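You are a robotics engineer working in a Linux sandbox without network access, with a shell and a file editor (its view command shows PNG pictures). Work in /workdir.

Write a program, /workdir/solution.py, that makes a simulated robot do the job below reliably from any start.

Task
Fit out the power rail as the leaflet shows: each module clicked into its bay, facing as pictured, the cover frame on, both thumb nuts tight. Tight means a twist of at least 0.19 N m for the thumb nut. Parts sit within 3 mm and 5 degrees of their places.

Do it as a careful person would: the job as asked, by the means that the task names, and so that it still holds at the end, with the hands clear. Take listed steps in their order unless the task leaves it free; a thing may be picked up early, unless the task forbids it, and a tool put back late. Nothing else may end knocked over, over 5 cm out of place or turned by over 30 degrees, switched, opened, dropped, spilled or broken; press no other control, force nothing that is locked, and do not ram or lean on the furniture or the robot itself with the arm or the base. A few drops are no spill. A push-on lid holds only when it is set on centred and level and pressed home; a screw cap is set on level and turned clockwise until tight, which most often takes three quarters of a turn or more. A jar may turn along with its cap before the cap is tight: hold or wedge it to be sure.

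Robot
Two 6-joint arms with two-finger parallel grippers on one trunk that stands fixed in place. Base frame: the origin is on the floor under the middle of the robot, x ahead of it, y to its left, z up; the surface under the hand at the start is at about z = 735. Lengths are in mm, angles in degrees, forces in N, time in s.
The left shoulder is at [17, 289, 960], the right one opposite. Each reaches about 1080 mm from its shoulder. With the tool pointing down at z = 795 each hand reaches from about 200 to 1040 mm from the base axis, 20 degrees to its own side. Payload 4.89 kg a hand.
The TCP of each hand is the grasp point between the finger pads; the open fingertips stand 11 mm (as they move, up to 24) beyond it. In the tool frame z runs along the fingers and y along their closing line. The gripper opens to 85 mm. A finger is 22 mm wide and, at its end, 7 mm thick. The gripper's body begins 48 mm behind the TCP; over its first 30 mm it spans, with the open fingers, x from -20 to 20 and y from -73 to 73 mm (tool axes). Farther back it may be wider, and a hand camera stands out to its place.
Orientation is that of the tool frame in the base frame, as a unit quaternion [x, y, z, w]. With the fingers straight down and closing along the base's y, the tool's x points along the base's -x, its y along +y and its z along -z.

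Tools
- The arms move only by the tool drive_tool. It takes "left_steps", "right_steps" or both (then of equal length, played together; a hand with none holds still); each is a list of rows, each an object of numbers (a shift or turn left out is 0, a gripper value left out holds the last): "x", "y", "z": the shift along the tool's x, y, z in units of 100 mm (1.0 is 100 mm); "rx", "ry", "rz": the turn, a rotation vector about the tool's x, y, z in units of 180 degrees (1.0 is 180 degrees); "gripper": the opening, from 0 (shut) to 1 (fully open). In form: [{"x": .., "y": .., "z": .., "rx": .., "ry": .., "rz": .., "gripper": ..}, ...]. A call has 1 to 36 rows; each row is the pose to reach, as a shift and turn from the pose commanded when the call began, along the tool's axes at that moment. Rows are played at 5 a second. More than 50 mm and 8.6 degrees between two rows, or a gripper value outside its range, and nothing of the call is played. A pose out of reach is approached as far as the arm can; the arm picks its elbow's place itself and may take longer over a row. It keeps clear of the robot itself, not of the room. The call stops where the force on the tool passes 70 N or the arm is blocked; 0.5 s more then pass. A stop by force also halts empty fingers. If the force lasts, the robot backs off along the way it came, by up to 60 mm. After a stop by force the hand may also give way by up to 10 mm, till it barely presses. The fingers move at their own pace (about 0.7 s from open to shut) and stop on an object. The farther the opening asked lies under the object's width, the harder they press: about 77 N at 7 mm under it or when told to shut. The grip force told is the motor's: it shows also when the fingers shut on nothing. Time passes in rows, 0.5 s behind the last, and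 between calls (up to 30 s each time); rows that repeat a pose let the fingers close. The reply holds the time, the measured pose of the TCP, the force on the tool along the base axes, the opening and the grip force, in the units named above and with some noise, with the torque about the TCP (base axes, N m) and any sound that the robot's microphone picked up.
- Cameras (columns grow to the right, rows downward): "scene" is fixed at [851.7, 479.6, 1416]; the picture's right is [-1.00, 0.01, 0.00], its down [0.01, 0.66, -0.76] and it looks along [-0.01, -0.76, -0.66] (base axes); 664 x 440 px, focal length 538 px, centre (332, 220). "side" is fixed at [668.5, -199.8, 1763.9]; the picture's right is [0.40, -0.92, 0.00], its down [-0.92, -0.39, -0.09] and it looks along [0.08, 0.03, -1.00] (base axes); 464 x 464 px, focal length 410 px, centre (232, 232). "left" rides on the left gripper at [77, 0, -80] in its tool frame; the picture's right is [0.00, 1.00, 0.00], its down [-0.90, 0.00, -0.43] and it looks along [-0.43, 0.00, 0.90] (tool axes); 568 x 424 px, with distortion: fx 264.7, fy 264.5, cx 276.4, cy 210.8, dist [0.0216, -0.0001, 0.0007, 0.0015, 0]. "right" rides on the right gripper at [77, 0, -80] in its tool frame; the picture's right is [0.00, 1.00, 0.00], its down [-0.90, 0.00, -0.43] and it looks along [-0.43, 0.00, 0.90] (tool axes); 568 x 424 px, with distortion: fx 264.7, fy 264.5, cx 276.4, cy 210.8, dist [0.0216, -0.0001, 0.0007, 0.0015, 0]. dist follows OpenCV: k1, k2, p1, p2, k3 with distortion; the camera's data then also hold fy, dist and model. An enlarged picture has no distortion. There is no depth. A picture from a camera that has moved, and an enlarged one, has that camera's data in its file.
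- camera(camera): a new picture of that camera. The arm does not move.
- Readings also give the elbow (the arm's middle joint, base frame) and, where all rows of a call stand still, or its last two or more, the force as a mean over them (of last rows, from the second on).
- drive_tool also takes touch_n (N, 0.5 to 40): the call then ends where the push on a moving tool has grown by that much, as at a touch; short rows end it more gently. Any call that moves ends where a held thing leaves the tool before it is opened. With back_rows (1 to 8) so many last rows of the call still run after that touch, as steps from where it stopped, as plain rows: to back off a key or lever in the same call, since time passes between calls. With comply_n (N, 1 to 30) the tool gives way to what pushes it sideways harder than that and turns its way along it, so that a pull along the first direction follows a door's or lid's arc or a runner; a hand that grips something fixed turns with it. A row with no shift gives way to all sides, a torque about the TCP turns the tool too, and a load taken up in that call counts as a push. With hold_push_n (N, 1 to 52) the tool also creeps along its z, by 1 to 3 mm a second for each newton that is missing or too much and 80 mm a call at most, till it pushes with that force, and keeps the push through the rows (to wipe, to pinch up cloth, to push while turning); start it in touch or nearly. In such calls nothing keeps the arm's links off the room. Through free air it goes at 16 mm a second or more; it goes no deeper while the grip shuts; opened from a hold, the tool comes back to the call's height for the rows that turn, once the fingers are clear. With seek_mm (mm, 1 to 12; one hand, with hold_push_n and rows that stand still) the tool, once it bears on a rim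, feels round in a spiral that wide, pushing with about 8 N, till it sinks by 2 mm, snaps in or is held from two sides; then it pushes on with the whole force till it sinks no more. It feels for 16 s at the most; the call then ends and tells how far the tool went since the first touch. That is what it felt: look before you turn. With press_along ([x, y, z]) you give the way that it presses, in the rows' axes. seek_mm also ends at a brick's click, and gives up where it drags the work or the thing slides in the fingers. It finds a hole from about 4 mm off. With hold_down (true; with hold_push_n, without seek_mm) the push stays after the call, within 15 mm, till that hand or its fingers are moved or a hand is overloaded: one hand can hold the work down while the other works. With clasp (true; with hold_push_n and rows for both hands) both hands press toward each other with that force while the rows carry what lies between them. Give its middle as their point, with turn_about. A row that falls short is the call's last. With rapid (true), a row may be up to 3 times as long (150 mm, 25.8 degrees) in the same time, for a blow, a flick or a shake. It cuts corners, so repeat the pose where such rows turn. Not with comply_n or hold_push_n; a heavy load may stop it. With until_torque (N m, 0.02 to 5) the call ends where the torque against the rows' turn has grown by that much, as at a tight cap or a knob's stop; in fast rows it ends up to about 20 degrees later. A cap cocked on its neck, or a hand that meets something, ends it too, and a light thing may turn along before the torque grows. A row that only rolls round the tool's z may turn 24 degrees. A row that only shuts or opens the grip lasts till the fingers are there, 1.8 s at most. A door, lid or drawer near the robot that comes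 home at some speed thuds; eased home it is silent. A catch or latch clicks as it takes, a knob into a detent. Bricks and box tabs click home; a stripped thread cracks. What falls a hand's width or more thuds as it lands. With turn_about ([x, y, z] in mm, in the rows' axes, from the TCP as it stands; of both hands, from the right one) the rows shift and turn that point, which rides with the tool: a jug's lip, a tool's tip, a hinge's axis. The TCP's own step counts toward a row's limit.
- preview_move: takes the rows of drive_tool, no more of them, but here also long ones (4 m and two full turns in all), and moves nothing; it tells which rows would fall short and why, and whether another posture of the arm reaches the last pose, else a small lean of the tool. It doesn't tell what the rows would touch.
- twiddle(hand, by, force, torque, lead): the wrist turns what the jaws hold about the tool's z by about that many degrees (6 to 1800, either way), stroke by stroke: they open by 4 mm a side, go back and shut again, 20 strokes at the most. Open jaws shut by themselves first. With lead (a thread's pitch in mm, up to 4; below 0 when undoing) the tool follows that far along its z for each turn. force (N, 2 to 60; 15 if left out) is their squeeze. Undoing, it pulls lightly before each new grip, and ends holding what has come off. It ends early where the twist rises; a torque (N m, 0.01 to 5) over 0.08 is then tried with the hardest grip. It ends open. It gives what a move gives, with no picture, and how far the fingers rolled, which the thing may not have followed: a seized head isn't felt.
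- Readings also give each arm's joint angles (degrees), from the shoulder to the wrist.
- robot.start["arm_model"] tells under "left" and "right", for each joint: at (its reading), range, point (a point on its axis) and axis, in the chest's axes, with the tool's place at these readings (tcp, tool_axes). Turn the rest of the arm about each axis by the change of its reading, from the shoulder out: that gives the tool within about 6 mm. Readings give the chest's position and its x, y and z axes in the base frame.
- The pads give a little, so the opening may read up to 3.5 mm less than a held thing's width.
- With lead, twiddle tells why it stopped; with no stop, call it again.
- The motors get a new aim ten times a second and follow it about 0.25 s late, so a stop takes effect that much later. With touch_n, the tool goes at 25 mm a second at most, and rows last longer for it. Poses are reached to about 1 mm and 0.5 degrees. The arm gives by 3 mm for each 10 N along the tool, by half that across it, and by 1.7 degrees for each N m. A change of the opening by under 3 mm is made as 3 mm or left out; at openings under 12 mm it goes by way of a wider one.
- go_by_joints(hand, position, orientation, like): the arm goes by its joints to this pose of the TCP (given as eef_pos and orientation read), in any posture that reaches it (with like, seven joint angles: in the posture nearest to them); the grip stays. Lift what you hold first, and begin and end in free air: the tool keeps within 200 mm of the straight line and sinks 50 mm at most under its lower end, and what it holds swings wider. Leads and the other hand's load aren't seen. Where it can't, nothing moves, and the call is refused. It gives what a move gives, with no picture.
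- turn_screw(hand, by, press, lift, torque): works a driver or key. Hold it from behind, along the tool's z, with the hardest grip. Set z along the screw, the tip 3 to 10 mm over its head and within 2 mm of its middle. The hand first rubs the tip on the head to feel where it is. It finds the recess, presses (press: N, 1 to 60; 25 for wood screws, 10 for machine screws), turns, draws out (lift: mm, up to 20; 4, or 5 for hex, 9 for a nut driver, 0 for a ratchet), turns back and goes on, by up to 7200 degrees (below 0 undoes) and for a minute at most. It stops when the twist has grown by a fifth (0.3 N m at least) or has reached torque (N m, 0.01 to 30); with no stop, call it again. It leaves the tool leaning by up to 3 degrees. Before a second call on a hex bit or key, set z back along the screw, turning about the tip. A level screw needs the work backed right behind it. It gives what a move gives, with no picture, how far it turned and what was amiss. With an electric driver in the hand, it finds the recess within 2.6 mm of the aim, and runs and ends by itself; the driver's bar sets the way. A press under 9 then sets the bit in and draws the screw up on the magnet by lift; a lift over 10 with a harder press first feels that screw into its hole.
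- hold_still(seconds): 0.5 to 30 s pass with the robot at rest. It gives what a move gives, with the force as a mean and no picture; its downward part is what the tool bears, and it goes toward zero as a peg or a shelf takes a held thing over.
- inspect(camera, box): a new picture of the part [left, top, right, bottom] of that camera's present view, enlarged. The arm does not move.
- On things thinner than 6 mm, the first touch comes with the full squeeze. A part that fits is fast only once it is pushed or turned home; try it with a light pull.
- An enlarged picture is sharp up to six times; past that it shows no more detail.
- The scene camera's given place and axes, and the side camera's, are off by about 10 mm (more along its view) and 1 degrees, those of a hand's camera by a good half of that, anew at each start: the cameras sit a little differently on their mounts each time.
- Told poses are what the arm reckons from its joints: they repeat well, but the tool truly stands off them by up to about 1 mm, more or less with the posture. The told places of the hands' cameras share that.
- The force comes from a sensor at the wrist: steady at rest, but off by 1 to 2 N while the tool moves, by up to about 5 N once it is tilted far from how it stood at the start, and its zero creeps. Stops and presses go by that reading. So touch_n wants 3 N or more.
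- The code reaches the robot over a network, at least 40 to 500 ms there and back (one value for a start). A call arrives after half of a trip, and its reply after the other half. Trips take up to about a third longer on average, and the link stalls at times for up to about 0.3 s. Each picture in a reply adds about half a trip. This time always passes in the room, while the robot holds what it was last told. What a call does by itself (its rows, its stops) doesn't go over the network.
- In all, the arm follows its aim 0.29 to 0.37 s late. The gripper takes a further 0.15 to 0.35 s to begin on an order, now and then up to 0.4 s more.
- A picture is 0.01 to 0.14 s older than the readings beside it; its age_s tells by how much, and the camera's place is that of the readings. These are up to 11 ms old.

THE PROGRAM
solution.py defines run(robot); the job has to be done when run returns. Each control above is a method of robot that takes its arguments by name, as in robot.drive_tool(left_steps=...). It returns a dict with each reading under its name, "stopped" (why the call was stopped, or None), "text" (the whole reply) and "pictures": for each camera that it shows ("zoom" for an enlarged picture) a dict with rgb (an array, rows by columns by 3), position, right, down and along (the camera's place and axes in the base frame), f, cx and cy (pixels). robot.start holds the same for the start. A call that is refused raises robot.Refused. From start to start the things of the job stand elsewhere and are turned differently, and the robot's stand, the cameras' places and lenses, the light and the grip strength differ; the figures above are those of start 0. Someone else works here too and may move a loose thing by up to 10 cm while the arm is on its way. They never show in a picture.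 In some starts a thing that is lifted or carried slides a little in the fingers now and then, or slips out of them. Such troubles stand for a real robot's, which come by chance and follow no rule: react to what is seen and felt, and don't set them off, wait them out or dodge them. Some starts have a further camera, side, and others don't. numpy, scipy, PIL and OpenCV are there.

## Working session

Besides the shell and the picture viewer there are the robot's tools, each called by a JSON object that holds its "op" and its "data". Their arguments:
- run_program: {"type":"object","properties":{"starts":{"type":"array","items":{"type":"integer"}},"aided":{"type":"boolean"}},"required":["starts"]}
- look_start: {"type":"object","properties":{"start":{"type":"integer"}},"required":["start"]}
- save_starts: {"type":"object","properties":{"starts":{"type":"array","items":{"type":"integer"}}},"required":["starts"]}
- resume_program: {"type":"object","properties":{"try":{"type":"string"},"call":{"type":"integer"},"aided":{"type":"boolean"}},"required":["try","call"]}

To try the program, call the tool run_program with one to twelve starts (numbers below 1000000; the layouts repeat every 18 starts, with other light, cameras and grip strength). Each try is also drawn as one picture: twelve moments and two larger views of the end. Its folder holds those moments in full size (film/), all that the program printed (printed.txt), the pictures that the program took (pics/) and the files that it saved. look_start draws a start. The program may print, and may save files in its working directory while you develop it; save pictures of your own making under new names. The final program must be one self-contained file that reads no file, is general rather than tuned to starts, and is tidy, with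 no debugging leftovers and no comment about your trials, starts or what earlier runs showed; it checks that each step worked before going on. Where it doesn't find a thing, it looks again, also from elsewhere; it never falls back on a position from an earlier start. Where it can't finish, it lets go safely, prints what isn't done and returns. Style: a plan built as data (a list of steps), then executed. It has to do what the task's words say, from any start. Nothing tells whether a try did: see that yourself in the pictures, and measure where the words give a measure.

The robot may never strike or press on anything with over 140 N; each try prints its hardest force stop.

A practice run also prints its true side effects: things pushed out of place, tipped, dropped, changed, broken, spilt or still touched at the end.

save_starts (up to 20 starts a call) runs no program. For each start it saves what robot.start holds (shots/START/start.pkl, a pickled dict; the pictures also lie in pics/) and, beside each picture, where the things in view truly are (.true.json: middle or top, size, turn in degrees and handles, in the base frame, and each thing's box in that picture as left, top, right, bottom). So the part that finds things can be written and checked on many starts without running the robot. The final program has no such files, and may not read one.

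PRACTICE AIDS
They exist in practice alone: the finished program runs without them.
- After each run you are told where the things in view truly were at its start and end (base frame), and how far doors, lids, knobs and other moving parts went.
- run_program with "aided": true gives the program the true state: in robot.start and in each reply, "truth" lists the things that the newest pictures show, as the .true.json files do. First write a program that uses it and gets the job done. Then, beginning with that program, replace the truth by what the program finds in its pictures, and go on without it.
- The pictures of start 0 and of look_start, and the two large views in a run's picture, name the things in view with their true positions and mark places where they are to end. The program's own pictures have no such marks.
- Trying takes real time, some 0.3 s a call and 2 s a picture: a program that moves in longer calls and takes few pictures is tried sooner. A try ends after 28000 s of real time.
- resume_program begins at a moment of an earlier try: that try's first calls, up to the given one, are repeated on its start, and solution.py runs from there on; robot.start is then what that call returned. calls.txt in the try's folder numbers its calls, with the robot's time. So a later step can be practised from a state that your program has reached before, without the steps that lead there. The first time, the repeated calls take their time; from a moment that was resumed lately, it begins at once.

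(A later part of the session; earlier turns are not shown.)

```bash
cd /workdir && cat src/a_geom.py src/b_shapes.py src/d_arm.py
```

```text
"""Fit out the power rail: six modules, the cover frame and two thumb nuts.

The hand cameras find every part by matching its edges to a model.  Grasps and paths are chosen with a model of
the arms and the desk, and each step is checked by sight and by feel before the next one begins.
Lengths are in mm, angles in degrees, poses are 4 x 4 matrices in the base frame.
"""
import contextlib
import functools
import itertools
import math
from collections import Counter, namedtuple
from operator import itemgetter

import cv2
import numpy as np
from numpy.linalg import inv, norm
from scipy.optimize import least_squares
from scipy.spatial.transform import Rotation

TABLE = 735.0
BOARD = TABLE + 8
UP = np.array([0.0, 0.0, 1.0])
first, second = itemgetter(0), itemgetter(1)


class Retry(Exception):
    """An attempt has failed, but the step may be tried again."""


# ---------------------------------------------------------------- geometry

def pose(x=0.0, y=0.0, z=0.0, rx=0.0, ry=0.0, rz=0.0):
    """A pose from a shift and a rotation vector."""
    matrix = np.eye(4)
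    matrix[:3, :3] = cv2.Rodrigues(np.radians([rx, ry, rz], dtype=float))[0]
    matrix[:3, 3] = x, y, z
    return matrix


def from_axes(x, z, origin):
    matrix = np.eye(4)
    matrix[:3] = np.column_stack([x, np.cross(z, x), z, origin])
    return matrix


def shifted(place, by):
    """The pose moved along the base axes."""
    return pose(*by) @ place


def turn_of(place):
    """The rotation vector of a pose."""
    return np.degrees(Rotation.from_matrix(place[:3, :3]).as_rotvec())


def yaw_of(place):
    return np.degrees(np.arctan2(place[1, 0], place[0, 0]))


def tilt_of(place):
    return np.degrees(np.arccos(np.clip(place[2, 2], -1, 1)))


def apart(a, b):
    """Distance and angle between two poses."""
    return norm(a[:3, 3] - b[:3, 3]), norm(turn_of(inv(a) @ b))


def between(a, b, share):
    """The pose that share of the way from one to another."""
    step = inv(a) @ b
    return a @ pose(*step[:3, 3] * share, *turn_of(step) * share)


def levelled(place):
    """The pose tipped about its origin till the steepest of its axes is plumb."""
    steepest = place[:3, abs(place[2, :3]).argmax()]
    axis = np.cross(steepest * np.sign(steepest[2]), UP)
    tipped = pose(0, 0, 0, *unit(axis) * np.degrees(np.arcsin(min(1, norm(axis))))) @ place
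    tipped[:3, 3] = place[:3, 3]
    return tipped


def carry(place, points):
    """Points given in a pose's axes, in the axes that the pose is given in."""
    return np.asarray(points, float) @ place[:3, :3].T + place[:3, 3]


def unit(vectors):
    return vectors / (norm(vectors, axis=-1, keepdims=True) + 1e-12)


def box(x, y, z):
    """A box as the map of the cube [-1, 1]^3 onto it; each argument is a range or half a centred one."""
    low, high = np.array([sorted(r) if np.ndim(r) else (-r, r) for r in (x, y, z)], float).T
    matrix = np.diag([*(high - low) / 2, 1.0])
    matrix[:3, 3] = (high + low) / 2
    return matrix


def grown(boxes, by):
    """The boxes with each face moved outward."""
    boxes = np.array(boxes).reshape(-1, 4, 4)
    boxes[:, :3, :3] *= 1 + by / norm(boxes[:, :3, :3], axis=1, keepdims=True)
    return boxes


def lowest(boxes):
    return (boxes[:, 2, 3] - abs(boxes[:, 2, :3]).sum(1)).min()


def clearance(ours, theirs, enough=25.0):
    """The least gap between two sets of boxes, by their separating axes; no more than `enough`."""
    half = norm(theirs[:, :3, :3], axis=1)
    offset = ours[:, None, :3, 3] - theirs[None, :, :3, 3]
    local = np.einsum("nmi,mij->nmj", offset, theirs[:, :3, :3] / half[:, None])
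    rough = norm(np.maximum(abs(local) - half, 0), axis=2) - norm(ours[:, :3, :3], axis=(1, 2))[:, None]
    i, j = np.nonzero(rough < enough)
    if not len(i):
        return enough
    a, b = ours[i, :3, :3].swapaxes(1, 2), theirs[j, :3, :3].swapaxes(1, 2)
    axes = unit(np.concatenate([a, b, np.cross(a[:, :, None], b[:, None]).reshape(-1, 9, 3) + 1e-6], axis=1))
    reach = abs(axes @ np.concatenate([a, b], axis=1).swapaxes(1, 2)).sum(2)
    return min(enough, (abs(axes @ offset[i, j, :, None])[..., 0] - reach).max(1).min())


def hidden(points, eye, boxes):
    """Which of the points lie behind one of the boxes, seen from the eye."""
    into = inv(boxes)
    start = into[:, :3, :3] @ eye + into[:, :3, 3]
    ray = np.einsum("mij,nj->nmi", into[:, :3, :3], points - eye) + 1e-12
    near, far = (-1 - start) / ray, (1 - start) / ray
    enter, leave = np.minimum(near, far).max(2), np.maximum(near, far).min(2)
    return ((enter < leave) & (leave > 0) & (enter < 1)).any(1)


# ---------------------------------------------------------------- models of the things

def edge(a, b, faces=(UP, UP), contour=False, radius=0.0, shade=0, spacing=5.0):
    """Points along an edge: each has its place, the edge's way, the two faces' normals and the edge's kind.

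    A contour edge lies between faces of one colour, so it shows only where one of them is turned away.  A rounded
    one is given by its axis and its radius.  Shade tells whether it is lighter (1) or darker (-1) to its left."""
    a, b = np.array(a, float), np.array(b, float)
    count = max(1, round(norm(b - a) / spacing))
    rest = [unit(b - a), *faces, (contour, radius, shade)]
    return np.array([[a + (b - a) * (i + 1) / (count + 1), *rest] for i in range(count)], float)


def rim(corners, z, face=UP, outward=1, **how):
    """The edges of a level polygon whose corners run anticlockwise."""
    corners = np.column_stack([corners, [z] * len(corners)])
    sides = zip(corners, np.roll(corners, -1, axis=0))
    return np.concatenate([edge(a, b, (face, outward * unit(np.cross(b - a, UP))), **how) for a, b in sides])


def prism(corners, low, high, outward=1, **how):
    """All edges of an upright prism, or with outward = -1 of such a hole."""
    corners = np.array(corners, float)
    ways = unit(np.roll(corners, -1, axis=0) - corners)
    normals = outward * np.column_stack([ways[:, 1], -ways[:, 0], 0 * ways[:, 0]])
    upright = dict(how, contour=how.get("contour") or len(corners) > 4)
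    posts = [edge([*c, low], [*c, high], (normals[i - 1], normals[i]), **upright) for i, c in enumerate(corners)]
    return np.concatenate([rim(corners, high, UP, outward, **how), rim(corners, low, -UP, outward, **how), *posts])


def oblong(length, width, x=0.0, y=0.0):
    return np.array([(-1, -1), (1, -1), (1, 1), (-1, 1)]) * (length / 2, width / 2) + (x, y)


def disc(radius, x=0.0, y=0.0, sides=32):
    turns = np.arange(sides) * 2 * np.pi / sides
    return radius * np.column_stack([np.cos(turns), np.sin(turns)]) + (x, y)


def placed(place, edges):
    moved = edges.copy()
    moved[:, :4] = edges[:, :4] @ place[:3, :3].T
    moved[:, 0] += place[:3, 3]
    return moved


def fingertip(opening):
    """How far the fingertips stand beyond the TCP."""
    return np.interp(opening, (26, 44, 60, 85), (24, 22, 19, 11))


def pinch(places, width, bites):
    """Grasps round the y axes of the places, from all sides.

    A bite tells how far the fingertips go past the place, how far they stand to one side, and what that costs."""
    return [Grasp(place @ pose(ry=turn) @ pose(x=aside, z=deep - fingertip(width)), width, cost)
            for place in places for turn in np.arange(0, 360, 7.5) for deep, aside, cost in bites]


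def either_way(*places):
    return [place @ pose(rz=turn) for place in places for turn in (0, 180)]


Grasp = namedtuple("Grasp", "pose width cost")


class Shape:
    """A thing's model about its middle: solid boxes, visible edges, the outline of its top face and that face's
    height, and the ways to grasp it."""

    def __init__(self, solids, edges, outline, top, grasps=()):
        self.solids = np.reshape(solids, (-1, 4, 4))
        self.edges, self.outline, self.top = np.concatenate(edges), np.concatenate(outline), top
        self.grasps = grasps


BAYS = 48.0 * (np.arange(6) - 2.5)
STUDS = (-160.0, 160.0)
PITCH = 1.0
RED_MARK = [(x, -29, z) for x in (-167, -162, -157) for z in (0, 4, 8)]
SHALLOW = ((3, 0, 0.5), (3, 5, 1), (3, -5, 1))
MODULE_BITES = ((8, 0, 0), (-3, 0, 0.2), (-7, 0, 1.5))
MODULE_GRASPS = (pinch(either_way(pose(), pose(rz=90)), 44, MODULE_BITES)
                 + pinch(either_way(pose(rx=90), pose(rx=-90)), 38, MODULE_BITES)
                 + pinch(either_way(pose(rz=45), pose(rz=135)), 61, ((8, 0, 3),)))


def module_shape(shade=0, *prints):
    body = prism(oblong(40.9, 40.9), -17.45, 17.45, contour=True, radius=1.5, spacing=3)
    marks = [rim(corners, 19, outward=0, shade=shade, spacing=3) for corners in prints]
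    return Shape([box(22, 22, 19)], [body, *marks], [rim(oblong(43.4, 43.4), 0, spacing=2)], 19, MODULE_GRASPS)


BLOCK = module_shape()
STRIPED = module_shape(1, oblong(26.6, 3.35, y=-17.8))
OUTLET = module_shape(-1, disc(3.25, y=-8.55, sides=12), *(oblong(2.3, 7.9, x, 5.85) for x in (-6.35, 6.35)))
NUT = Shape([pose(rz=turn) @ box(12.5, 5.2, (-3, 8)) for turn in range(0, 180, 45)] + [box(5.6, 5.6, (-8, -3))],
            [prism(disc(12.35), -3, 8, spacing=3, contour=True), prism(disc(8, sides=20), -8, -3, contour=True),
             rim(disc(3.2, sides=12), 8, outward=0), rim(disc(3.2, sides=12), -8, -UP, outward=0)],
            [rim(disc(12.35), 0)], 8,
            pinch([pose(z=2.5, rz=turn) for turn in range(0, 360, 30)], 25,
                  ((6.5, 0, 0), *SHALLOW, (1.7, 2, 1.5), (1.7, -2, 1.5))))
FRAME = Shape([box(176, (s * 23.5, s * 29), 7) for s in (-1, 1)] + [box((s * 143.5, s * 176), 29, 7) for s in (-1, 1)],
              [prism(oblong(352, 58), -7, 7, contour=True), prism(oblong(287, 47), -7, 7, -1, contour=True)]
              + [rim(disc(3.75, x, sides=12), z, z / 7 * UP, outward=0) for x in STUDS for z in (-7, 7)],
              [rim(oblong(352, 58), 0), rim(oblong(287, 47), 0)], 7,
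              pinch([turn @ pose(x=-75) for turn in either_way(pose())], 58, ((4.5, 0, 0),))
              + pinch(either_way(*(pose(x, y, rz=90) for x in (-159.75, 159.75) for y in (-5, 0, 5))), 32.5,
                      ((3, 0, 1), (0.5, 0, 1.2), (-2, 0, 1.5), (-4.5, 0, 2.5))))
RAIL = Shape([box(180, 42, (-16, -8)), box(176, 29, (-8, -4))]
             + [box(176, (s * 22.6, s * 29), (-4, 16)) for s in (-1, 1)]
             + [box((s * 142.6, s * 176), 29, (-4, 16)) for s in (-1, 1)]
             + [box((x + 22.6, x + 25.4), 29, (-4, 16)) for x in BAYS[:-1]]
             + [box((x - 3, x + 3), 3, (16, 42)) for x in STUDS],
             [prism(oblong(360, 84), -16, -8, contour=True), rim(oblong(352, 58), 16)]
             + [rim(oblong(45.1, 45.1, x), 16) for x in BAYS] + [rim(oblong(30, 12, x), -3.5, shade=-1) for x in BAYS],
             [rim(oblong(352, 58), 0, spacing=12)] + [rim(oblong(45.1, 45.1, x), 0) for x in BAYS], 16,
             pinch(either_way(pose(z=4)), 58, ((8, 0, 0), *SHALLOW))
             + pinch(either_way(pose(z=8, rz=90)), 3, ((4, 0, 4),)))
MAT = Shape([box(170, 260, 4)], [prism(oblong(340, 520), -4, 4, contour=True, spacing=10)],
            [rim(oblong(340, 520), 0, spacing=10)], 4)
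SHAPES = dict(white=OUTLET, red=STRIPED, blue=STRIPED, yellow=STRIPED, green=STRIPED,
              nut=NUT, frame=FRAME, rail=RAIL, mat=MAT)

# A part's place on the rail, and in how many turns it fits there.  The heights count from that place: where the part
# first meets a rim, where it is past all rims, and where it may be let go.  The force takes it past a rim.
Seat = namedtuple("Seat", "kind pose turns rim past home force")
SEATS = ([Seat(kind, pose(x, 0, 15), 1, 22, 16, 2.5, 20)
          for kind, x in zip(("red", "white", "white", "blue", "yellow", "green"), BAYS)]
         + [Seat("frame", pose(z=23), 2, 26, 2.2, 17, 12)]
         + [Seat("nut", pose(x, 0, 38), 12, 12, 8, 9, 9) for x in STUDS])


@functools.lru_cache(maxsize=None)
def assembly(count):
    """The shape of the rail with so many parts fitted to it."""
    parts = [(RAIL, np.eye(4)), *((SHAPES[seat.kind], seat.pose) for seat in SEATS[:count])]
    return Shape(np.concatenate([place @ shape.solids for shape, place in parts]),
                 [placed(place, shape.edges) for shape, place in parts], [RAIL.outline], RAIL.top)


def on_board(place):
    """The rail's pose set level on the board."""
    return pose(*place[:2, 3], BOARD + 16, rz=yaw_of(place))


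# The desk's axes: x runs from its front edge to the leaflet, y from the side wall to the neighbouring kit.
DESK_EDGES = [edge((*a, z), (*b, z), spacing=spacing) for a, b, z, spacing in (
    ((0, 40), (0, 1000), TABLE, 10), ((40, 0), (600, 0), TABLE, 10),
    ((0, 33), (31, 33), TABLE, 3), ((31, 0), (31, 33), TABLE, 3),
    ((157, 715), (490, 715), TABLE + 4, 10), ((157, 715), (157, 1100), TABLE + 4, 10))]
DESK = Shape([], DESK_EDGES, [*DESK_EDGES, placed(pose(327, 430), MAT.outline)], TABLE)
FURNITURE = np.array([
    box((0, 800), (0, 1700), (TABLE - 60, TABLE)),                       # desk top
    box((0, 800), (-200, 1), (0, 2000)),                                 # side wall
    box((-1200, 37), (-200, 39), (0, 2000)),                             # corner post and partition
    pose(x=495, z=TABLE, ry=36) @ box((0, 150), (190, 1400), (0, 335)),  # leaflets
    box((140, 600), (716, 1700), (TABLE, TABLE + 36)),                   # the kit, rising to the left
    box((140, 245), (730, 1700), (TABLE, TABLE + 51)),
    box((140, 600), (800, 1700), (TABLE, TABLE + 67)),
    box((380, 600), (910, 1700), (TABLE, TABLE + 195))])
WORK_AREA = ((0, 500), (0, 720))
CRUISE = TABLE + 78
CLUTTER = box(*WORK_AREA, (TABLE, CRUISE - 8))


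# ---------------------------------------------------------------- the arms

UPPER_ARM, FOREARM, SIDESTEP, WRIST, TOOL = 425.0, 392.2, 133.3, 100.0, 242.0
JOINT_RANGE = np.array([(-165, 165), (-90, 108), (10, 160), (-60, 268), (12, 165), (-171, 171)])
FOREARM_BOXES = np.array([box(60, 60, 60), box(45, 42, (0, FOREARM)), box(45, 68, (FOREARM - 105, FOREARM + 45))])
KNUCKLE_BOX = box((-62, 60), 48, 48)
WRIST_BOX = box(46, 46, (-62, 90))
HAND_BOXES = np.array([box(40, 44, (-160, -93)), box((-59, -28), 21, (-124, -80)), box((36, 108), 28, (-134, -62))])
DOWN = pose(ry=180)


@functools.lru_cache(maxsize=None)
def finger_boxes(opening):
    tip, half = fingertip(opening), opening / 2
    parts = ((11, 0, 7.5, 38, 0), (9, 0, 13.5, 42, 6), (18, -2, 34, 62, 40))
    fingers = [box(x, (s * (half + inner), s * (half + outer)), (tip - start, tip - end))
               for x, inner, outer, start, end in parts for s in (-1, 1)]
    return np.array([*fingers, box(20, 64 + opening / 8, (-92, -46))])


class Hand:
    """One arm with its gripper and camera: its model, its latest readings and its moves."""

    def __init__(self, name, link):
        self.name, self.link = name, link
        self.side = 1 if name == "right" else -1
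        start = link.robot.start
        self.base = np.add(start["chest position"], start["arm_model"][name]["point"][0])
        self.mount = inv(self.tool) @ told_camera(start["pictures"][name])
        self.mount_error = np.eye(4)
        self.calibrated = False
        self.held, self.hold, self.span = None, np.eye(4), 0.0

    def read(self, what):
        return np.array(self.link.readings[f"{self.name}_{what}"], float)

    @property
    def tool(self):
        return pose(*self.read("eef_pos"), *Rotation.from_quat(self.read("orientation")).as_rotvec(degrees=True))

    @property
    def width(self):
        return round(float(self.read("grip_width")))

    @property
    def joints(self):
        return np.delete(self.read("joint angles"), 2)

    @property
    def load(self):
        return self.tool @ self.hold @ self.held.shape.solids if self.held else ()

    def solve(self, tool):
        """The joint angles for a pose of the tool, elbow up; None if it is out of reach."""
        x, z = tool[:3, 0], tool[:3, 2]
        wrist = tool[:3, 3] - TOOL * z - self.base
        radius = math.hypot(*wrist[:2])
        if radius < 2 * SIDESTEP:
            return None
        heading = math.atan2(wrist[1], wrist[0]) - self.side * math.asin(SIDESTEP / radius)
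        out = np.array([math.cos(heading), math.sin(heading), 0])
        sideways = np.array([-out[1], out[0], 0])
        slope = math.atan2(z @ out, -z[2])
        knuckle = math.cos(slope) * out + math.sin(slope) * UP
        ahead, above = (wrist - WRIST * knuckle) @ out, wrist[2] - WRIST * knuckle[2]
        bend = (ahead ** 2 + above ** 2 - UPPER_ARM ** 2 - FOREARM ** 2) / (2 * UPPER_ARM * FOREARM)
        if abs(bend) > 1:
            return None
        elbow = math.acos(bend)
        shoulder = math.atan2(ahead, above) - math.atan2(FOREARM * math.sin(elbow), UPPER_ARM + FOREARM * bend)
        roll = math.atan2(knuckle @ tool[:3, 1], -knuckle @ x)
        joints = np.degrees([self.side * heading, shoulder, elbow, shoulder + elbow + slope,
                             math.acos(self.side * z @ sideways), self.side * roll])
        return joints if ((joints > JOINT_RANGE[:, 0]) & (joints < JOINT_RANGE[:, 1])).all() else None

    def links(self, joints):
        """The poses of the forearm, the wrist's two joints and the tool."""
        swing, shoulder, elbow, pitch, lean, roll = joints
        upper = pose(*self.base, rz=self.side * swing) @ pose(ry=shoulder)
        fore = upper @ pose(z=UPPER_ARM, ry=elbow)
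        knuckle = fore @ pose(y=self.side * SIDESTEP, z=FOREARM, ry=-pitch)
        wrist = knuckle @ pose(x=WRIST, rx=self.side * (90 - lean)) @ DOWN
        return fore, knuckle, wrist, wrist @ pose(z=TOOL, rz=self.side * roll)

    def boxes(self, joints, opening, load=None):
        """Boxes round the arm, the hand and the solids that it carries (given in the tool's axes)."""
        fore, knuckle, wrist, tool = self.links(joints)
        arm = [*fore @ FOREARM_BOXES, knuckle @ KNUCKLE_BOX, wrist @ WRIST_BOX]
        carried = () if load is None else tool @ load
        return np.array([*arm, *(tool @ HAND_BOXES), *(tool @ finger_boxes(opening)), *carried])

    def evenly(self, path, pace):
        """The tool's poses along a path of joint angles, no more than `pace` (mm, degrees) apart."""
        poses = [self.links(joints)[-1] for joints in path]
        marks = np.cumsum([0] + [max(np.divide(apart(a, b), pace)) for a, b in zip(poses, poses[1:])])
        rows = np.linspace(0, marks[-1], int(marks[-1]) + 2)
        return [self.links(joints)[-1] for joints in zip(*(np.interp(rows, marks, column) for column in path.T))]

    def drive(self, poses, opening=None, **options):
        """Play the poses as rows, in as few calls as may be; gives the last reply."""
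        poses = list(poses)
        while True:
            back = inv(self.tool)
            rows = []
            while poses and len(rows) < 36 and norm(turn_of(back @ poses[0])) < 170:
                step = back @ poses.pop(0)
                rows.append(row(step[:3, 3], turn_of(step), opening))
            reply = self.play(rows, **options)
            if not poses or reply["stopped"]:
                return reply

    def play(self, rows, **options):
        reply = self.link.call("drive_tool", **{f"{self.name}_steps": rows}, **options)
        if self.held and "left the tool" in str(reply["stopped"]):
            self.link.call("hold_still", seconds=1)
            raise Retry(f"the {self.held.kind} part has slipped in the fingers")
        return reply

    def follow(self, poses, opening=None):
        """Go along a way that should be free."""
        stop = self.drive([*poses, poses[-1], poses[-1]], opening)["stopped"]
        if stop:
            raise Retry(f"the {self.name} hand was stopped on its way: {stop}")

    def straight(self, goal, pace=30.0, opening=None, **options):
        """Move on a straight line, `pace` mm a row."""
        start = self.tool
        count = int(max(np.divide(apart(start, goal), (pace, 6)))) + 1
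        return self.drive([between(start, goal, min(1, i / count)) for i in range(1, count + 3)], opening, **options)

    def settle(self, goal, within=0.4):
        for _ in range(3):
            distance, angle = apart(self.tool, goal)
            if distance < within and angle < within / 2:
                break
            self.straight(goal)

    def grip(self, opening):
        """Shut or open the fingers; gives the opening that they reach."""
        self.play([row(opening=opening)] * 4)
        return float(self.read("grip_width"))

    def is_gripping(self):
        return abs(self.width - self.span) <= 4

    def roll(self, angle, pace, lead=0.0, **options):
        """Turn about the tool's z, `pace` degrees a row, and follow a thread's lead."""
        angles = np.linspace(0, angle, math.ceil(abs(angle) / pace) + 1)[1:]
        return self.play([row((0, 0, lead * a / 360), (0, 0, a)) for a in (*angles, angle)], **options)

    def press(self, force, **options):
        """Push straight down with a force, then ease off so that the arm is no longer sprung."""
        down = (-self.tool[2, :3]).tolist()
        self.play([row()] * 12, hold_push_n=force, press_along=down, **options)
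        self.play([row()] * 7, hold_push_n=4, press_along=down)

    def rise(self):
        """Lift the fingers and what they hold over everything on the desk."""
        for _ in range(2):
            tool = self.tool
            goal = above(tool, np.array([*tool @ finger_boxes(self.width), *self.load]))
            if goal[2, 3] > tool[2, 3] + 3 and self.straight(goal, pace=20)["stopped"]:
                raise Retry(f"the {self.name} hand was stopped as it rose")

    def look(self, at=None, zoom=2.0):
        """A picture from the hand's camera; enlarged round a point, if one is given."""
        if at is None:
            return View(self.link.call("camera", camera=self.name)["pictures"][self.name], self)
        whole = self.link.robot.start["pictures"][self.name]
        size = np.array(whole["rgb"].shape[1::-1])
        ray = carry(inv(self.tool @ self.mount @ self.mount_error), at)
        middle = whole["f"] * ray[:2] / ray[2] + (whole["cx"], whole["cy"])
        corner = np.clip(middle - size / zoom / 2, 0, size - size / zoom)
        frame = [int(v) for v in (*corner, *(corner + size / zoom))]
        return View(self.link.call("inspect", camera=self.name, box=frame)["pictures"]["zoom"], self)


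def along_pads(tool):
    """The steepest way up along the faces of the finger pads."""
    return unit(UP - tool[2, 1] * tool[:3, 1])


def above(tool, boxes):
    """The tool's pose raised along its pads' faces till the boxes are over everything on the desk."""
    way = along_pads(tool)
    return shifted(tool, way / way[2] * (CRUISE + 2 - lowest(boxes)))


def row(shift=(0, 0, 0), turn=(0, 0, 0), opening=None):
    values = dict(zip(("x", "y", "z", "rx", "ry", "rz"), (*np.divide(shift, 100), *np.divide(turn, 180))))
    if opening is not None:
        values["gripper"] = min(1.0, opening / 85)
    return {key: float(value) for key, value in values.items()}


class Link:
    """Calls the robot and keeps its latest readings."""

    def __init__(self, robot):
        self.robot, self.readings = robot, robot.start
        self.clicks = 0

    def call(self, control, **arguments):
        try:
            reply = getattr(self.robot, control)(**arguments)
        except self.robot.Refused as refusal:
            raise Retry(f"{control} was refused: {refusal}") from refusal
        if "left_eef_pos" in reply:
            self.readings = reply
        self.clicks += "snap" in str(reply.get("heard"))
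        return reply
```

```bash
cd /workdir && cat src/c_vision.py src/g_plan.py
```

```text
# ---------------------------------------------------------------- vision

def told_camera(picture):
    along = unit(np.asarray(picture["along"], float))
    return from_axes(unit(np.cross(picture["down"], along)), along, picture["position"])


class View:
    """A picture freed of lens distortion, with its camera and the parts of the hand that block it."""

    def __init__(self, picture, hand=None):
        self.hand = hand
        self.told = told_camera(picture)
        if hand:
            self.told[:3, 3] += hand.tool[:3, 3] - (self.told @ inv(hand.mount))[:3, 3]
        self.blinds = hand.tool @ grown(finger_boxes(hand.width), 0.5) if hand else ()
        self.lens = np.array([[picture["f"], 0, picture["cx"] - 0.5],
                              [0, picture.get("fy", picture["f"]), picture["cy"] - 0.5], [0, 0, 1]])
        image, self.border = np.asarray(picture["rgb"], np.float32), 4
        if picture.get("dist") is not None:
            maps = cv2.initUndistortRectifyMap(self.lens, np.asarray(picture["dist"], float), None, self.lens,
                                               image.shape[1::-1], cv2.CV_32FC1)
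            image = cv2.remap(image, *maps, cv2.INTER_CUBIC, borderMode=cv2.BORDER_REPLICATE)
            self.border += max(0, -maps[0].min())
        self.image = cv2.GaussianBlur(image, (0, 0), 0.7)
        self.noise = 0.5 + float(np.percentile(norm(self.image[:, 2:] - self.image[:, :-2], axis=2), 35))

    @property
    def camera(self):
        return self.told @ self.hand.mount_error if self.hand else self.told

    def project(self, points):
        rays = carry(inv(self.camera), points) @ self.lens.T
        return rays[..., :2] / np.maximum(rays[..., 2:], 1e-3)

    def sees(self, points, boxes=()):
        pixels = self.project(points)
        seen = ((pixels > self.border) & (pixels < np.array(self.image.shape[1::-1]) - 1 - self.border)).all(1)
        boxes = np.array([*self.blinds, *boxes])
        if len(boxes) and seen.any():
            seen[seen] = ~hidden(points[seen], self.camera[:3, 3], boxes)
        return seen

    def sample(self, pixels):
        return cv2.remap(self.image, np.float32(np.atleast_3d(pixels.T).T), None, cv2.INTER_LINEAR,
                         borderMode=cv2.BORDER_REPLICATE)

    def colours(self, points):
        return self.sample(self.project(points)).reshape(-1, 3)

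    def facing(self, edges, boxes):
        """Those of the edge points that should show in this picture."""
        sight = unit(self.camera[:3, 3] - edges[:, 0])
        front = np.einsum("nkj,nj->nk", edges[:, 2:4], sight)
        shows = (front.max(1) > 0) & ((front.min(1) <= 0) | (edges[:, 4, 0] == 0))
        across = unit(np.cross(sight, edges[:, 1]))
        outward = np.sign(np.einsum("nkj,nj->n", edges[:, 2:4], across))
        edges = edges.copy()
        edges[:, 0] += across * (outward * edges[:, 4, 1])[:, None]
        edges = edges[shows & (abs((sight * edges[:, 1]).sum(1)) < 0.95)]
        return edges[self.sees(edges[:, 0], boxes)]

    def find_edges(self, edges, reach):
        """For each edge point: the way across it, how far along that the picture has it, and a pixel's size."""
        rays = edges[:, 0] - self.camera[:3, 3]
        across = unit(np.cross(rays, edges[:, 1]))
        pixel = norm(rays, axis=1) / self.lens[0, 0]
        middle = self.project(edges[:, 0])
        step = self.project(edges[:, 0] + across * pixel[:, None]) - middle
        along = unit(self.project(edges[:, 0] + edges[:, 1]) - middle)
        width = max(2.0, reach / np.median(pixel))
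        offsets = np.arange(-int(2 * width) - 3, int(2 * width) + 4) / 2
        line = middle[:, None] + offsets[:, None] * step[:, None]
        before, here, after = (self.sample(line + side * along[:, None]) for side in (-1.5, 0, 1.5))
        profile = (before + here + after) / 3
        rise = profile[:, 4:] - profile[:, :-4]
        slope = norm(rise, axis=2) * (rise.sum(2) * edges[:, 4, 2:] <= 0)
        askew = norm(after - before, axis=2)[:, 3:-3]
        left, peak, right = slope[:, :-2], slope[:, 1:-1], slope[:, 2:]
        valid = (peak >= left) & (peak > right) & (peak > 2 * self.noise) & (peak > askew)
        merit = valid * np.sqrt(peak) * np.exp(-(offsets[3:-3] / width) ** 2)
        best = np.arange(len(edges)), merit.argmax(1)
        nudge = (right - left)[best] / (4 * (2 * peak - left - right)[best] + 1e-6)
        return across, np.where(valid[best], (offsets[3:-3][best[1]] + nudge) * pixel, np.nan), pixel

    def flatten(self, grid, boxes):
        """The picture laid on a level grid, and which of its cells are in sight."""
        coarse = grid[::4, ::4]
        seen = self.sees(coarse.reshape(-1, 3), boxes).reshape(coarse.shape[:2]).astype(np.uint8)
        seen = cv2.resize(cv2.erode(seen, np.ones((3, 3))), grid.shape[1::-1], interpolation=cv2.INTER_NEAREST)
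        return cv2.GaussianBlur(self.sample(self.project(grid)), (0, 0), 0.7), seen

    def edge_field(self, grid, boxes):
        """Direction and strength of the picture's edges on a level grid, as doubled-angle complex numbers."""
        flat, seen = self.flatten(grid, boxes)
        slope = cv2.Sobel(flat, cv2.CV_32F, 1, 0, scale=0.25) + 1j * cv2.Sobel(flat, cv2.CV_32F, 0, 1, scale=0.25)
        field = (slope * slope).sum(2)
        return seen * field / (abs(field) + (3 * self.noise) ** 2)


def level_grid(origin, area, step, margin=0):
    xs, ys = (np.arange(low - margin * step, high + margin * step, step) for low, high in area)
    return carry(origin, np.stack([*np.meshgrid(xs, ys), np.zeros((len(ys), len(xs)))], axis=2))


def peaks(scores):
    """The cells of the highest local maxima, the best first."""
    cells = map(tuple, np.argwhere(scores == cv2.dilate(scores, np.ones((9, 9)))))
    return sorted(cells, key=lambda cell: -scores[cell])[:20]


def scan(views, outline, origin, area, step, yaws, others=(), blur=0.7):
    """Level poses at the origin's height where the views show the outline, as (score, pose), the best first."""
    margin = int(norm(outline[:, 0, :2], axis=1).max() / step) + 2
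    inner = (slice(margin, -margin),) * 2
    grid = level_grid(origin, area, step, margin)
    field = sum(view.edge_field(grid, others) for view in views) / len(views)
    parts = [cv2.GaussianBlur(np.float32(part), (0, 0), blur) for part in (field.real, field.imag)]
    scores = []
    for yaw in yaws:
        turned = placed(pose(rz=yaw), outline)
        cells = tuple(np.rint(turned[:, 0, 1::-1] / step).astype(int).T + margin)
        kernel = np.zeros((2 * margin + 1,) * 2, complex)
        np.add.at(kernel, cells, -(turned[:, 1, 0] + 1j * turned[:, 1, 1]) ** 2 / len(outline))
        scores.append(sum(cv2.filter2D(p, -1, np.float32(k)) for p, k in zip(parts, (kernel.real, kernel.imag)))[inner])
    best, which = np.max(scores, axis=0), np.argmax(scores, axis=0)
    return [(best[cell], pose(*grid[inner][cell], rz=yaw_of(origin) + yaws[which[cell]])) for cell in peaks(best)]


def yellowness(colours):
    warm = colours[..., :2].min(-1)
    return (warm - colours[..., 2]) / (warm + 12)


def brass_spots(view, origin, area, others):
    """Places at the origin's height where a nut-sized patch is more yellow than all round it, as (score, pose)."""
    grid = level_grid(origin, area, 2.0)
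    flat, seen = view.flatten(grid, others)
    middle = cv2.GaussianBlur(yellowness(flat), (0, 0), 2.5)
    scores = seen * (middle - cv2.morphologyEx(middle, cv2.MORPH_OPEN, np.ones((19, 19))))
    return [(scores[cell], pose(*grid[cell])) for cell in peaks(scores)]


def fit(views, shape, place, slack, reach, others=(), joint=None, hand=None):
    """Move a model's pose till its edges lie on those of the pictures; gives the pose and the share that match.

    `slack` is how far it may be off along and about the axes of the pose `joint`, or else along the base's axes and
    about its middle.  With a hand, the mount of that hand's camera is corrected too."""
    slack = np.array([*slack, *([4, 4, 4, 0.6, 0.6, 0.6] if hand else [])], float)
    gone = np.zeros(len(slack))
    share = 0.0
    for width in np.geomspace(reach, 1.0, 3 + int(reach / 1.5)).tolist() + [1.0]:
        pivot = pose(*place[:3, 3]) if joint is None else joint
        boxes = [*others, *(place @ grown(shape.solids, -0.8))]
        rows, misses, sizes = [], [], []
        for view in views:
            shown = view.facing(placed(place, shape.edges), boxes)
            if len(shown):
                across, miss, pixel = view.find_edges(shown, width)
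                row = levers(pivot, shown[:, 0], across)
                if hand:
                    row = np.hstack([row, -levers(view.camera, shown[:, 0], across) * (view.hand is hand)])
                rows.append(row), misses.append(miss), sizes.append(pixel)
        if sum(map(len, rows)) < 12:
            return place, 0.0
        rows, misses, sizes = map(np.concatenate, (rows, misses, sizes))
        found = ~np.isnan(misses)
        spread = np.hypot(sizes, 0.5)
        share = np.mean(found & (abs(np.nan_to_num(misses)) < spread))
        rows, misses, spread = rows[found], misses[found], spread[found]
        change = np.zeros(len(slack))
        for _ in range(6):
            weight = 1 / (spread ** 2 * (1 + ((misses - rows @ change) / (0.4 * np.maximum(spread, width))) ** 2) ** 2)
            normal = (rows.T * weight) @ rows + np.diag(slack ** -2)
            change = np.linalg.solve(normal, (rows.T * weight) @ misses - gone / slack ** 2)
        gone += change
        place = pivot @ pose(*change[:6]) @ inv(pivot) @ place
        if hand:
            hand.mount_error = hand.mount_error @ pose(*change[6:])
    return place, share


def best_fit(views, shape, guesses, *how, start=0.03):
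    """The best of the fits from several guesses; the first guess is given a little start."""
    fits = [fit(views, shape, guess, *how) for guess in guesses]
    return fits[np.argmax([share + start * (i == 0) for i, (_, share) in enumerate(fits)])]


def levers(pivot, points, ways):
    """How far the points move along their ways for each mm and degree that they move along and about a pose."""
    moments = np.radians(np.cross(points - pivot[:3, 3], ways))
    return np.hstack([ways @ pivot[:3, :3], moments @ pivot[:3, :3]])


# ---------------------------------------------------------------- choosing grasps and places

PLAY = 12
Leg = namedtuple("Leg", "cost hand grasp goal")


def hover(shape, place, grasp):
    """Where the tool waits over a grasp.  The rail is never lifted that high, so only the fingers count for it."""
    tool = place @ grasp.pose
    load = () if shape is RAIL else place @ shape.solids
    return above(tool, np.array([*tool @ finger_boxes(round(grasp.width)), *load]))


def effort(hand, shape, place, grasp, room):
    """What it costs to come down to a grasp and to leave again; infinite if the arm can't or would touch something."""
    tool = place @ grasp.pose
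    if tool[2, 2] > -0.45 or abs(tool[2, 1]) > 0.36 or hand.solve(tool) is None:
        return math.inf
    top = hover(shape, place, grasp)
    path = [hand.solve(between(tool, top, share)) for share in (0, 0.3, 0.65, 1)]
    if any(joints is None for joints in path):
        return math.inf
    width = round(grasp.width)
    gap = clearance(hand.boxes(path[0], width), room, 5)
    room = np.concatenate([room, place @ shape.solids])
    for joints in path:
        if gap < 1.3:
            break
        gap = clearance(hand.boxes(joints, width + PLAY), room, gap)
    lean = math.degrees(math.acos(min(1, -tool[2, 2])))
    return math.inf if gap < 1.3 else grasp.cost + max(map(strain, path)) + lean / 20 + (5 - gap) / 10


def best_leg(cell, thing, goals):
    """The cheapest way to take a thing as it lies and put it at one of the goals, given as (cost, pose)."""
    room = cell.obstacles(thing) if thing is not cell.rail else cell.obstacles(*cell.built())
    picks = [Leg(effort(hand, thing.shape, thing.place, grasp, room) + 1.5 * (hand is not cell.main), hand, grasp, None)
             for hand in cell.hands if hand.calibrated for grasp in thing.shape.grasps]
    picks.sort(key=first)
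    best = Leg(math.inf, None, None, None)
    for cost, goal in sorted(goals, key=first):
        for pick in itertools.takewhile(lambda pick: cost + pick.cost < best.cost, picks):
            total = cost + pick.cost + effort(pick.hand, thing.shape, goal, pick.grasp, room)
            if total < best.cost:
                best = Leg(total, pick.hand, pick.grasp, goal)
    return best


def footprint(shape, place, margin):
    """An upright box round a thing that lies flat."""
    length, width = (abs(shape.solids[:, :2, :]).sum(2).max(0) + margin)
    return np.array([pose(*place[:2, 3], rz=yaw_of(place)) @ box(length, width, (TABLE + 1, CRUISE))])


def support(cell, shape, place):
    """The height of the desk or the board under a thing, if it would lie wholly on one of them."""
    def corners(axes):
        return carry(inv(axes) @ footprint(shape, place, 8)[0], np.column_stack([oblong(2, 2), [0] * 4]))[:, :2]

    if (abs(corners(cell.mat.place)) < (170, 260)).all():
        return BOARD
    if (corners(cell.desk) > 12).all() and clearance(footprint(shape, place, 12), cell.mat.solids) > 0:
        return TABLE
    return None


def in_the_way(cell, zone, but):
    return [thing for thing in cell.loose if thing is not but and clearance(zone, thing.solids, 1) < 0]


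def is_handy(cell, place):
    """Whether the main hand can stand plumb over a place with ease."""
    joints = cell.main.solve(pose(*place[:2, 3], BOARD + 30, rz=90) @ DOWN)
    return (joints is not None and 40 < joints[2] < 110
            and clearance(cell.main.boxes(joints, 60), cell.desk @ FURNITURE[1:4]) > 15)


def free_places(cell, thing, keep_clear):
    """Places within easy reach to set a part down, as (cost, pose); best of all upright."""
    fixed = np.array([*cell.desk @ FURNITURE[1:], *cell.screens(*cell.loose), *keep_clear])
    spots = []
    for x, y in itertools.product(range(50, 400, 12), range(150, 700, 20)):
        place = cell.desk @ pose(x, y, rz=90)
        zone = footprint(thing.shape, place, 22)
        if clearance(zone, fixed, 1) > 0 and is_handy(cell, place):
            place[2, 3] = support(cell, thing.shape, place) or 0
            if place[2, 3]:
                crowding = 5 * len(in_the_way(cell, zone, thing))
                brink = max(0, 120 - x) / 60
                spots.append((crowding + brink + norm(place[:3, 3] - thing.middle) / 200, place))
    chosen = []
    for cost, place in sorted(spots, key=first):
        if len(chosen) < 10 and all(apart(place, other)[0] > 45 for _, other in chosen):
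            chosen.append((cost, place))
    if thing.kind == "frame":
        stances = [(0, turn) for turn in either_way(pose())]
    else:
        sides = ((9, 90), (12, 105)) if thing.kind == "nut" else ((9, 90),)  # a nut tips over onto its rim from 105
        faces = [(0, pose()), (30, pose(rx=180))]
        faces += [(cost, pose(ry=tilt) @ pose(rz=spin)) for cost, tilt in sides for spin in (0, 90, 180, 270)]
        stances = [(cost + (turn % 90) / 200, pose(rz=turn) @ face)
                   for cost, face in faces for turn in range(0, 360, 30)]
    return [(cost + extra, place @ shifted(stance, -lowest(stance @ thing.shape.solids) * UP))
            for cost, place in chosen for extra, stance in stances]


def swept(start, end):
    """The room that the rail needs on its way from one place to another."""
    return np.concatenate([footprint(RAIL, between(start, end, share), margin)
                           for share, margin in ((0.2, 6), (0.6, 8), (1, 16))])


def stud_strain(cell, place):
    """What it costs the main hand to stand plumb over both studs of a rail at that place."""
    postures = [cell.main.solve(pose(*carry(place, (stud, 0, 90))) @ DOWN) for stud in STUDS]
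    return math.inf if any(joints is None for joints in postures) else sum(map(strain, postures))


def working_place(cell):
    """The place for the rail near its own from which the main hand can work on all of it."""
    choices = []
    for x, y, turn in itertools.product(range(-110, 1, 5), range(-60, 61, 15), range(-12, 13, 3)):
        place = shifted(cell.rail.place @ pose(rz=turn), cell.desk[:3, :3] @ (x, y, 0))
        cost = stud_strain(cell, place)
        if cost < 1.25 and support(cell, RAIL, place) == BOARD:
            crowd = in_the_way(cell, swept(cell.rail.place, place), None)
            cost += math.hypot(x, y) / 25 + abs(turn) / 10
            choices.append((cost + sum(12 if thing.kind == "frame" else 1.5 for thing in crowd), place))
    if not choices:
        raise Retry("the rail can't be brought within reach")
    return min(choices, key=first)[1]
```

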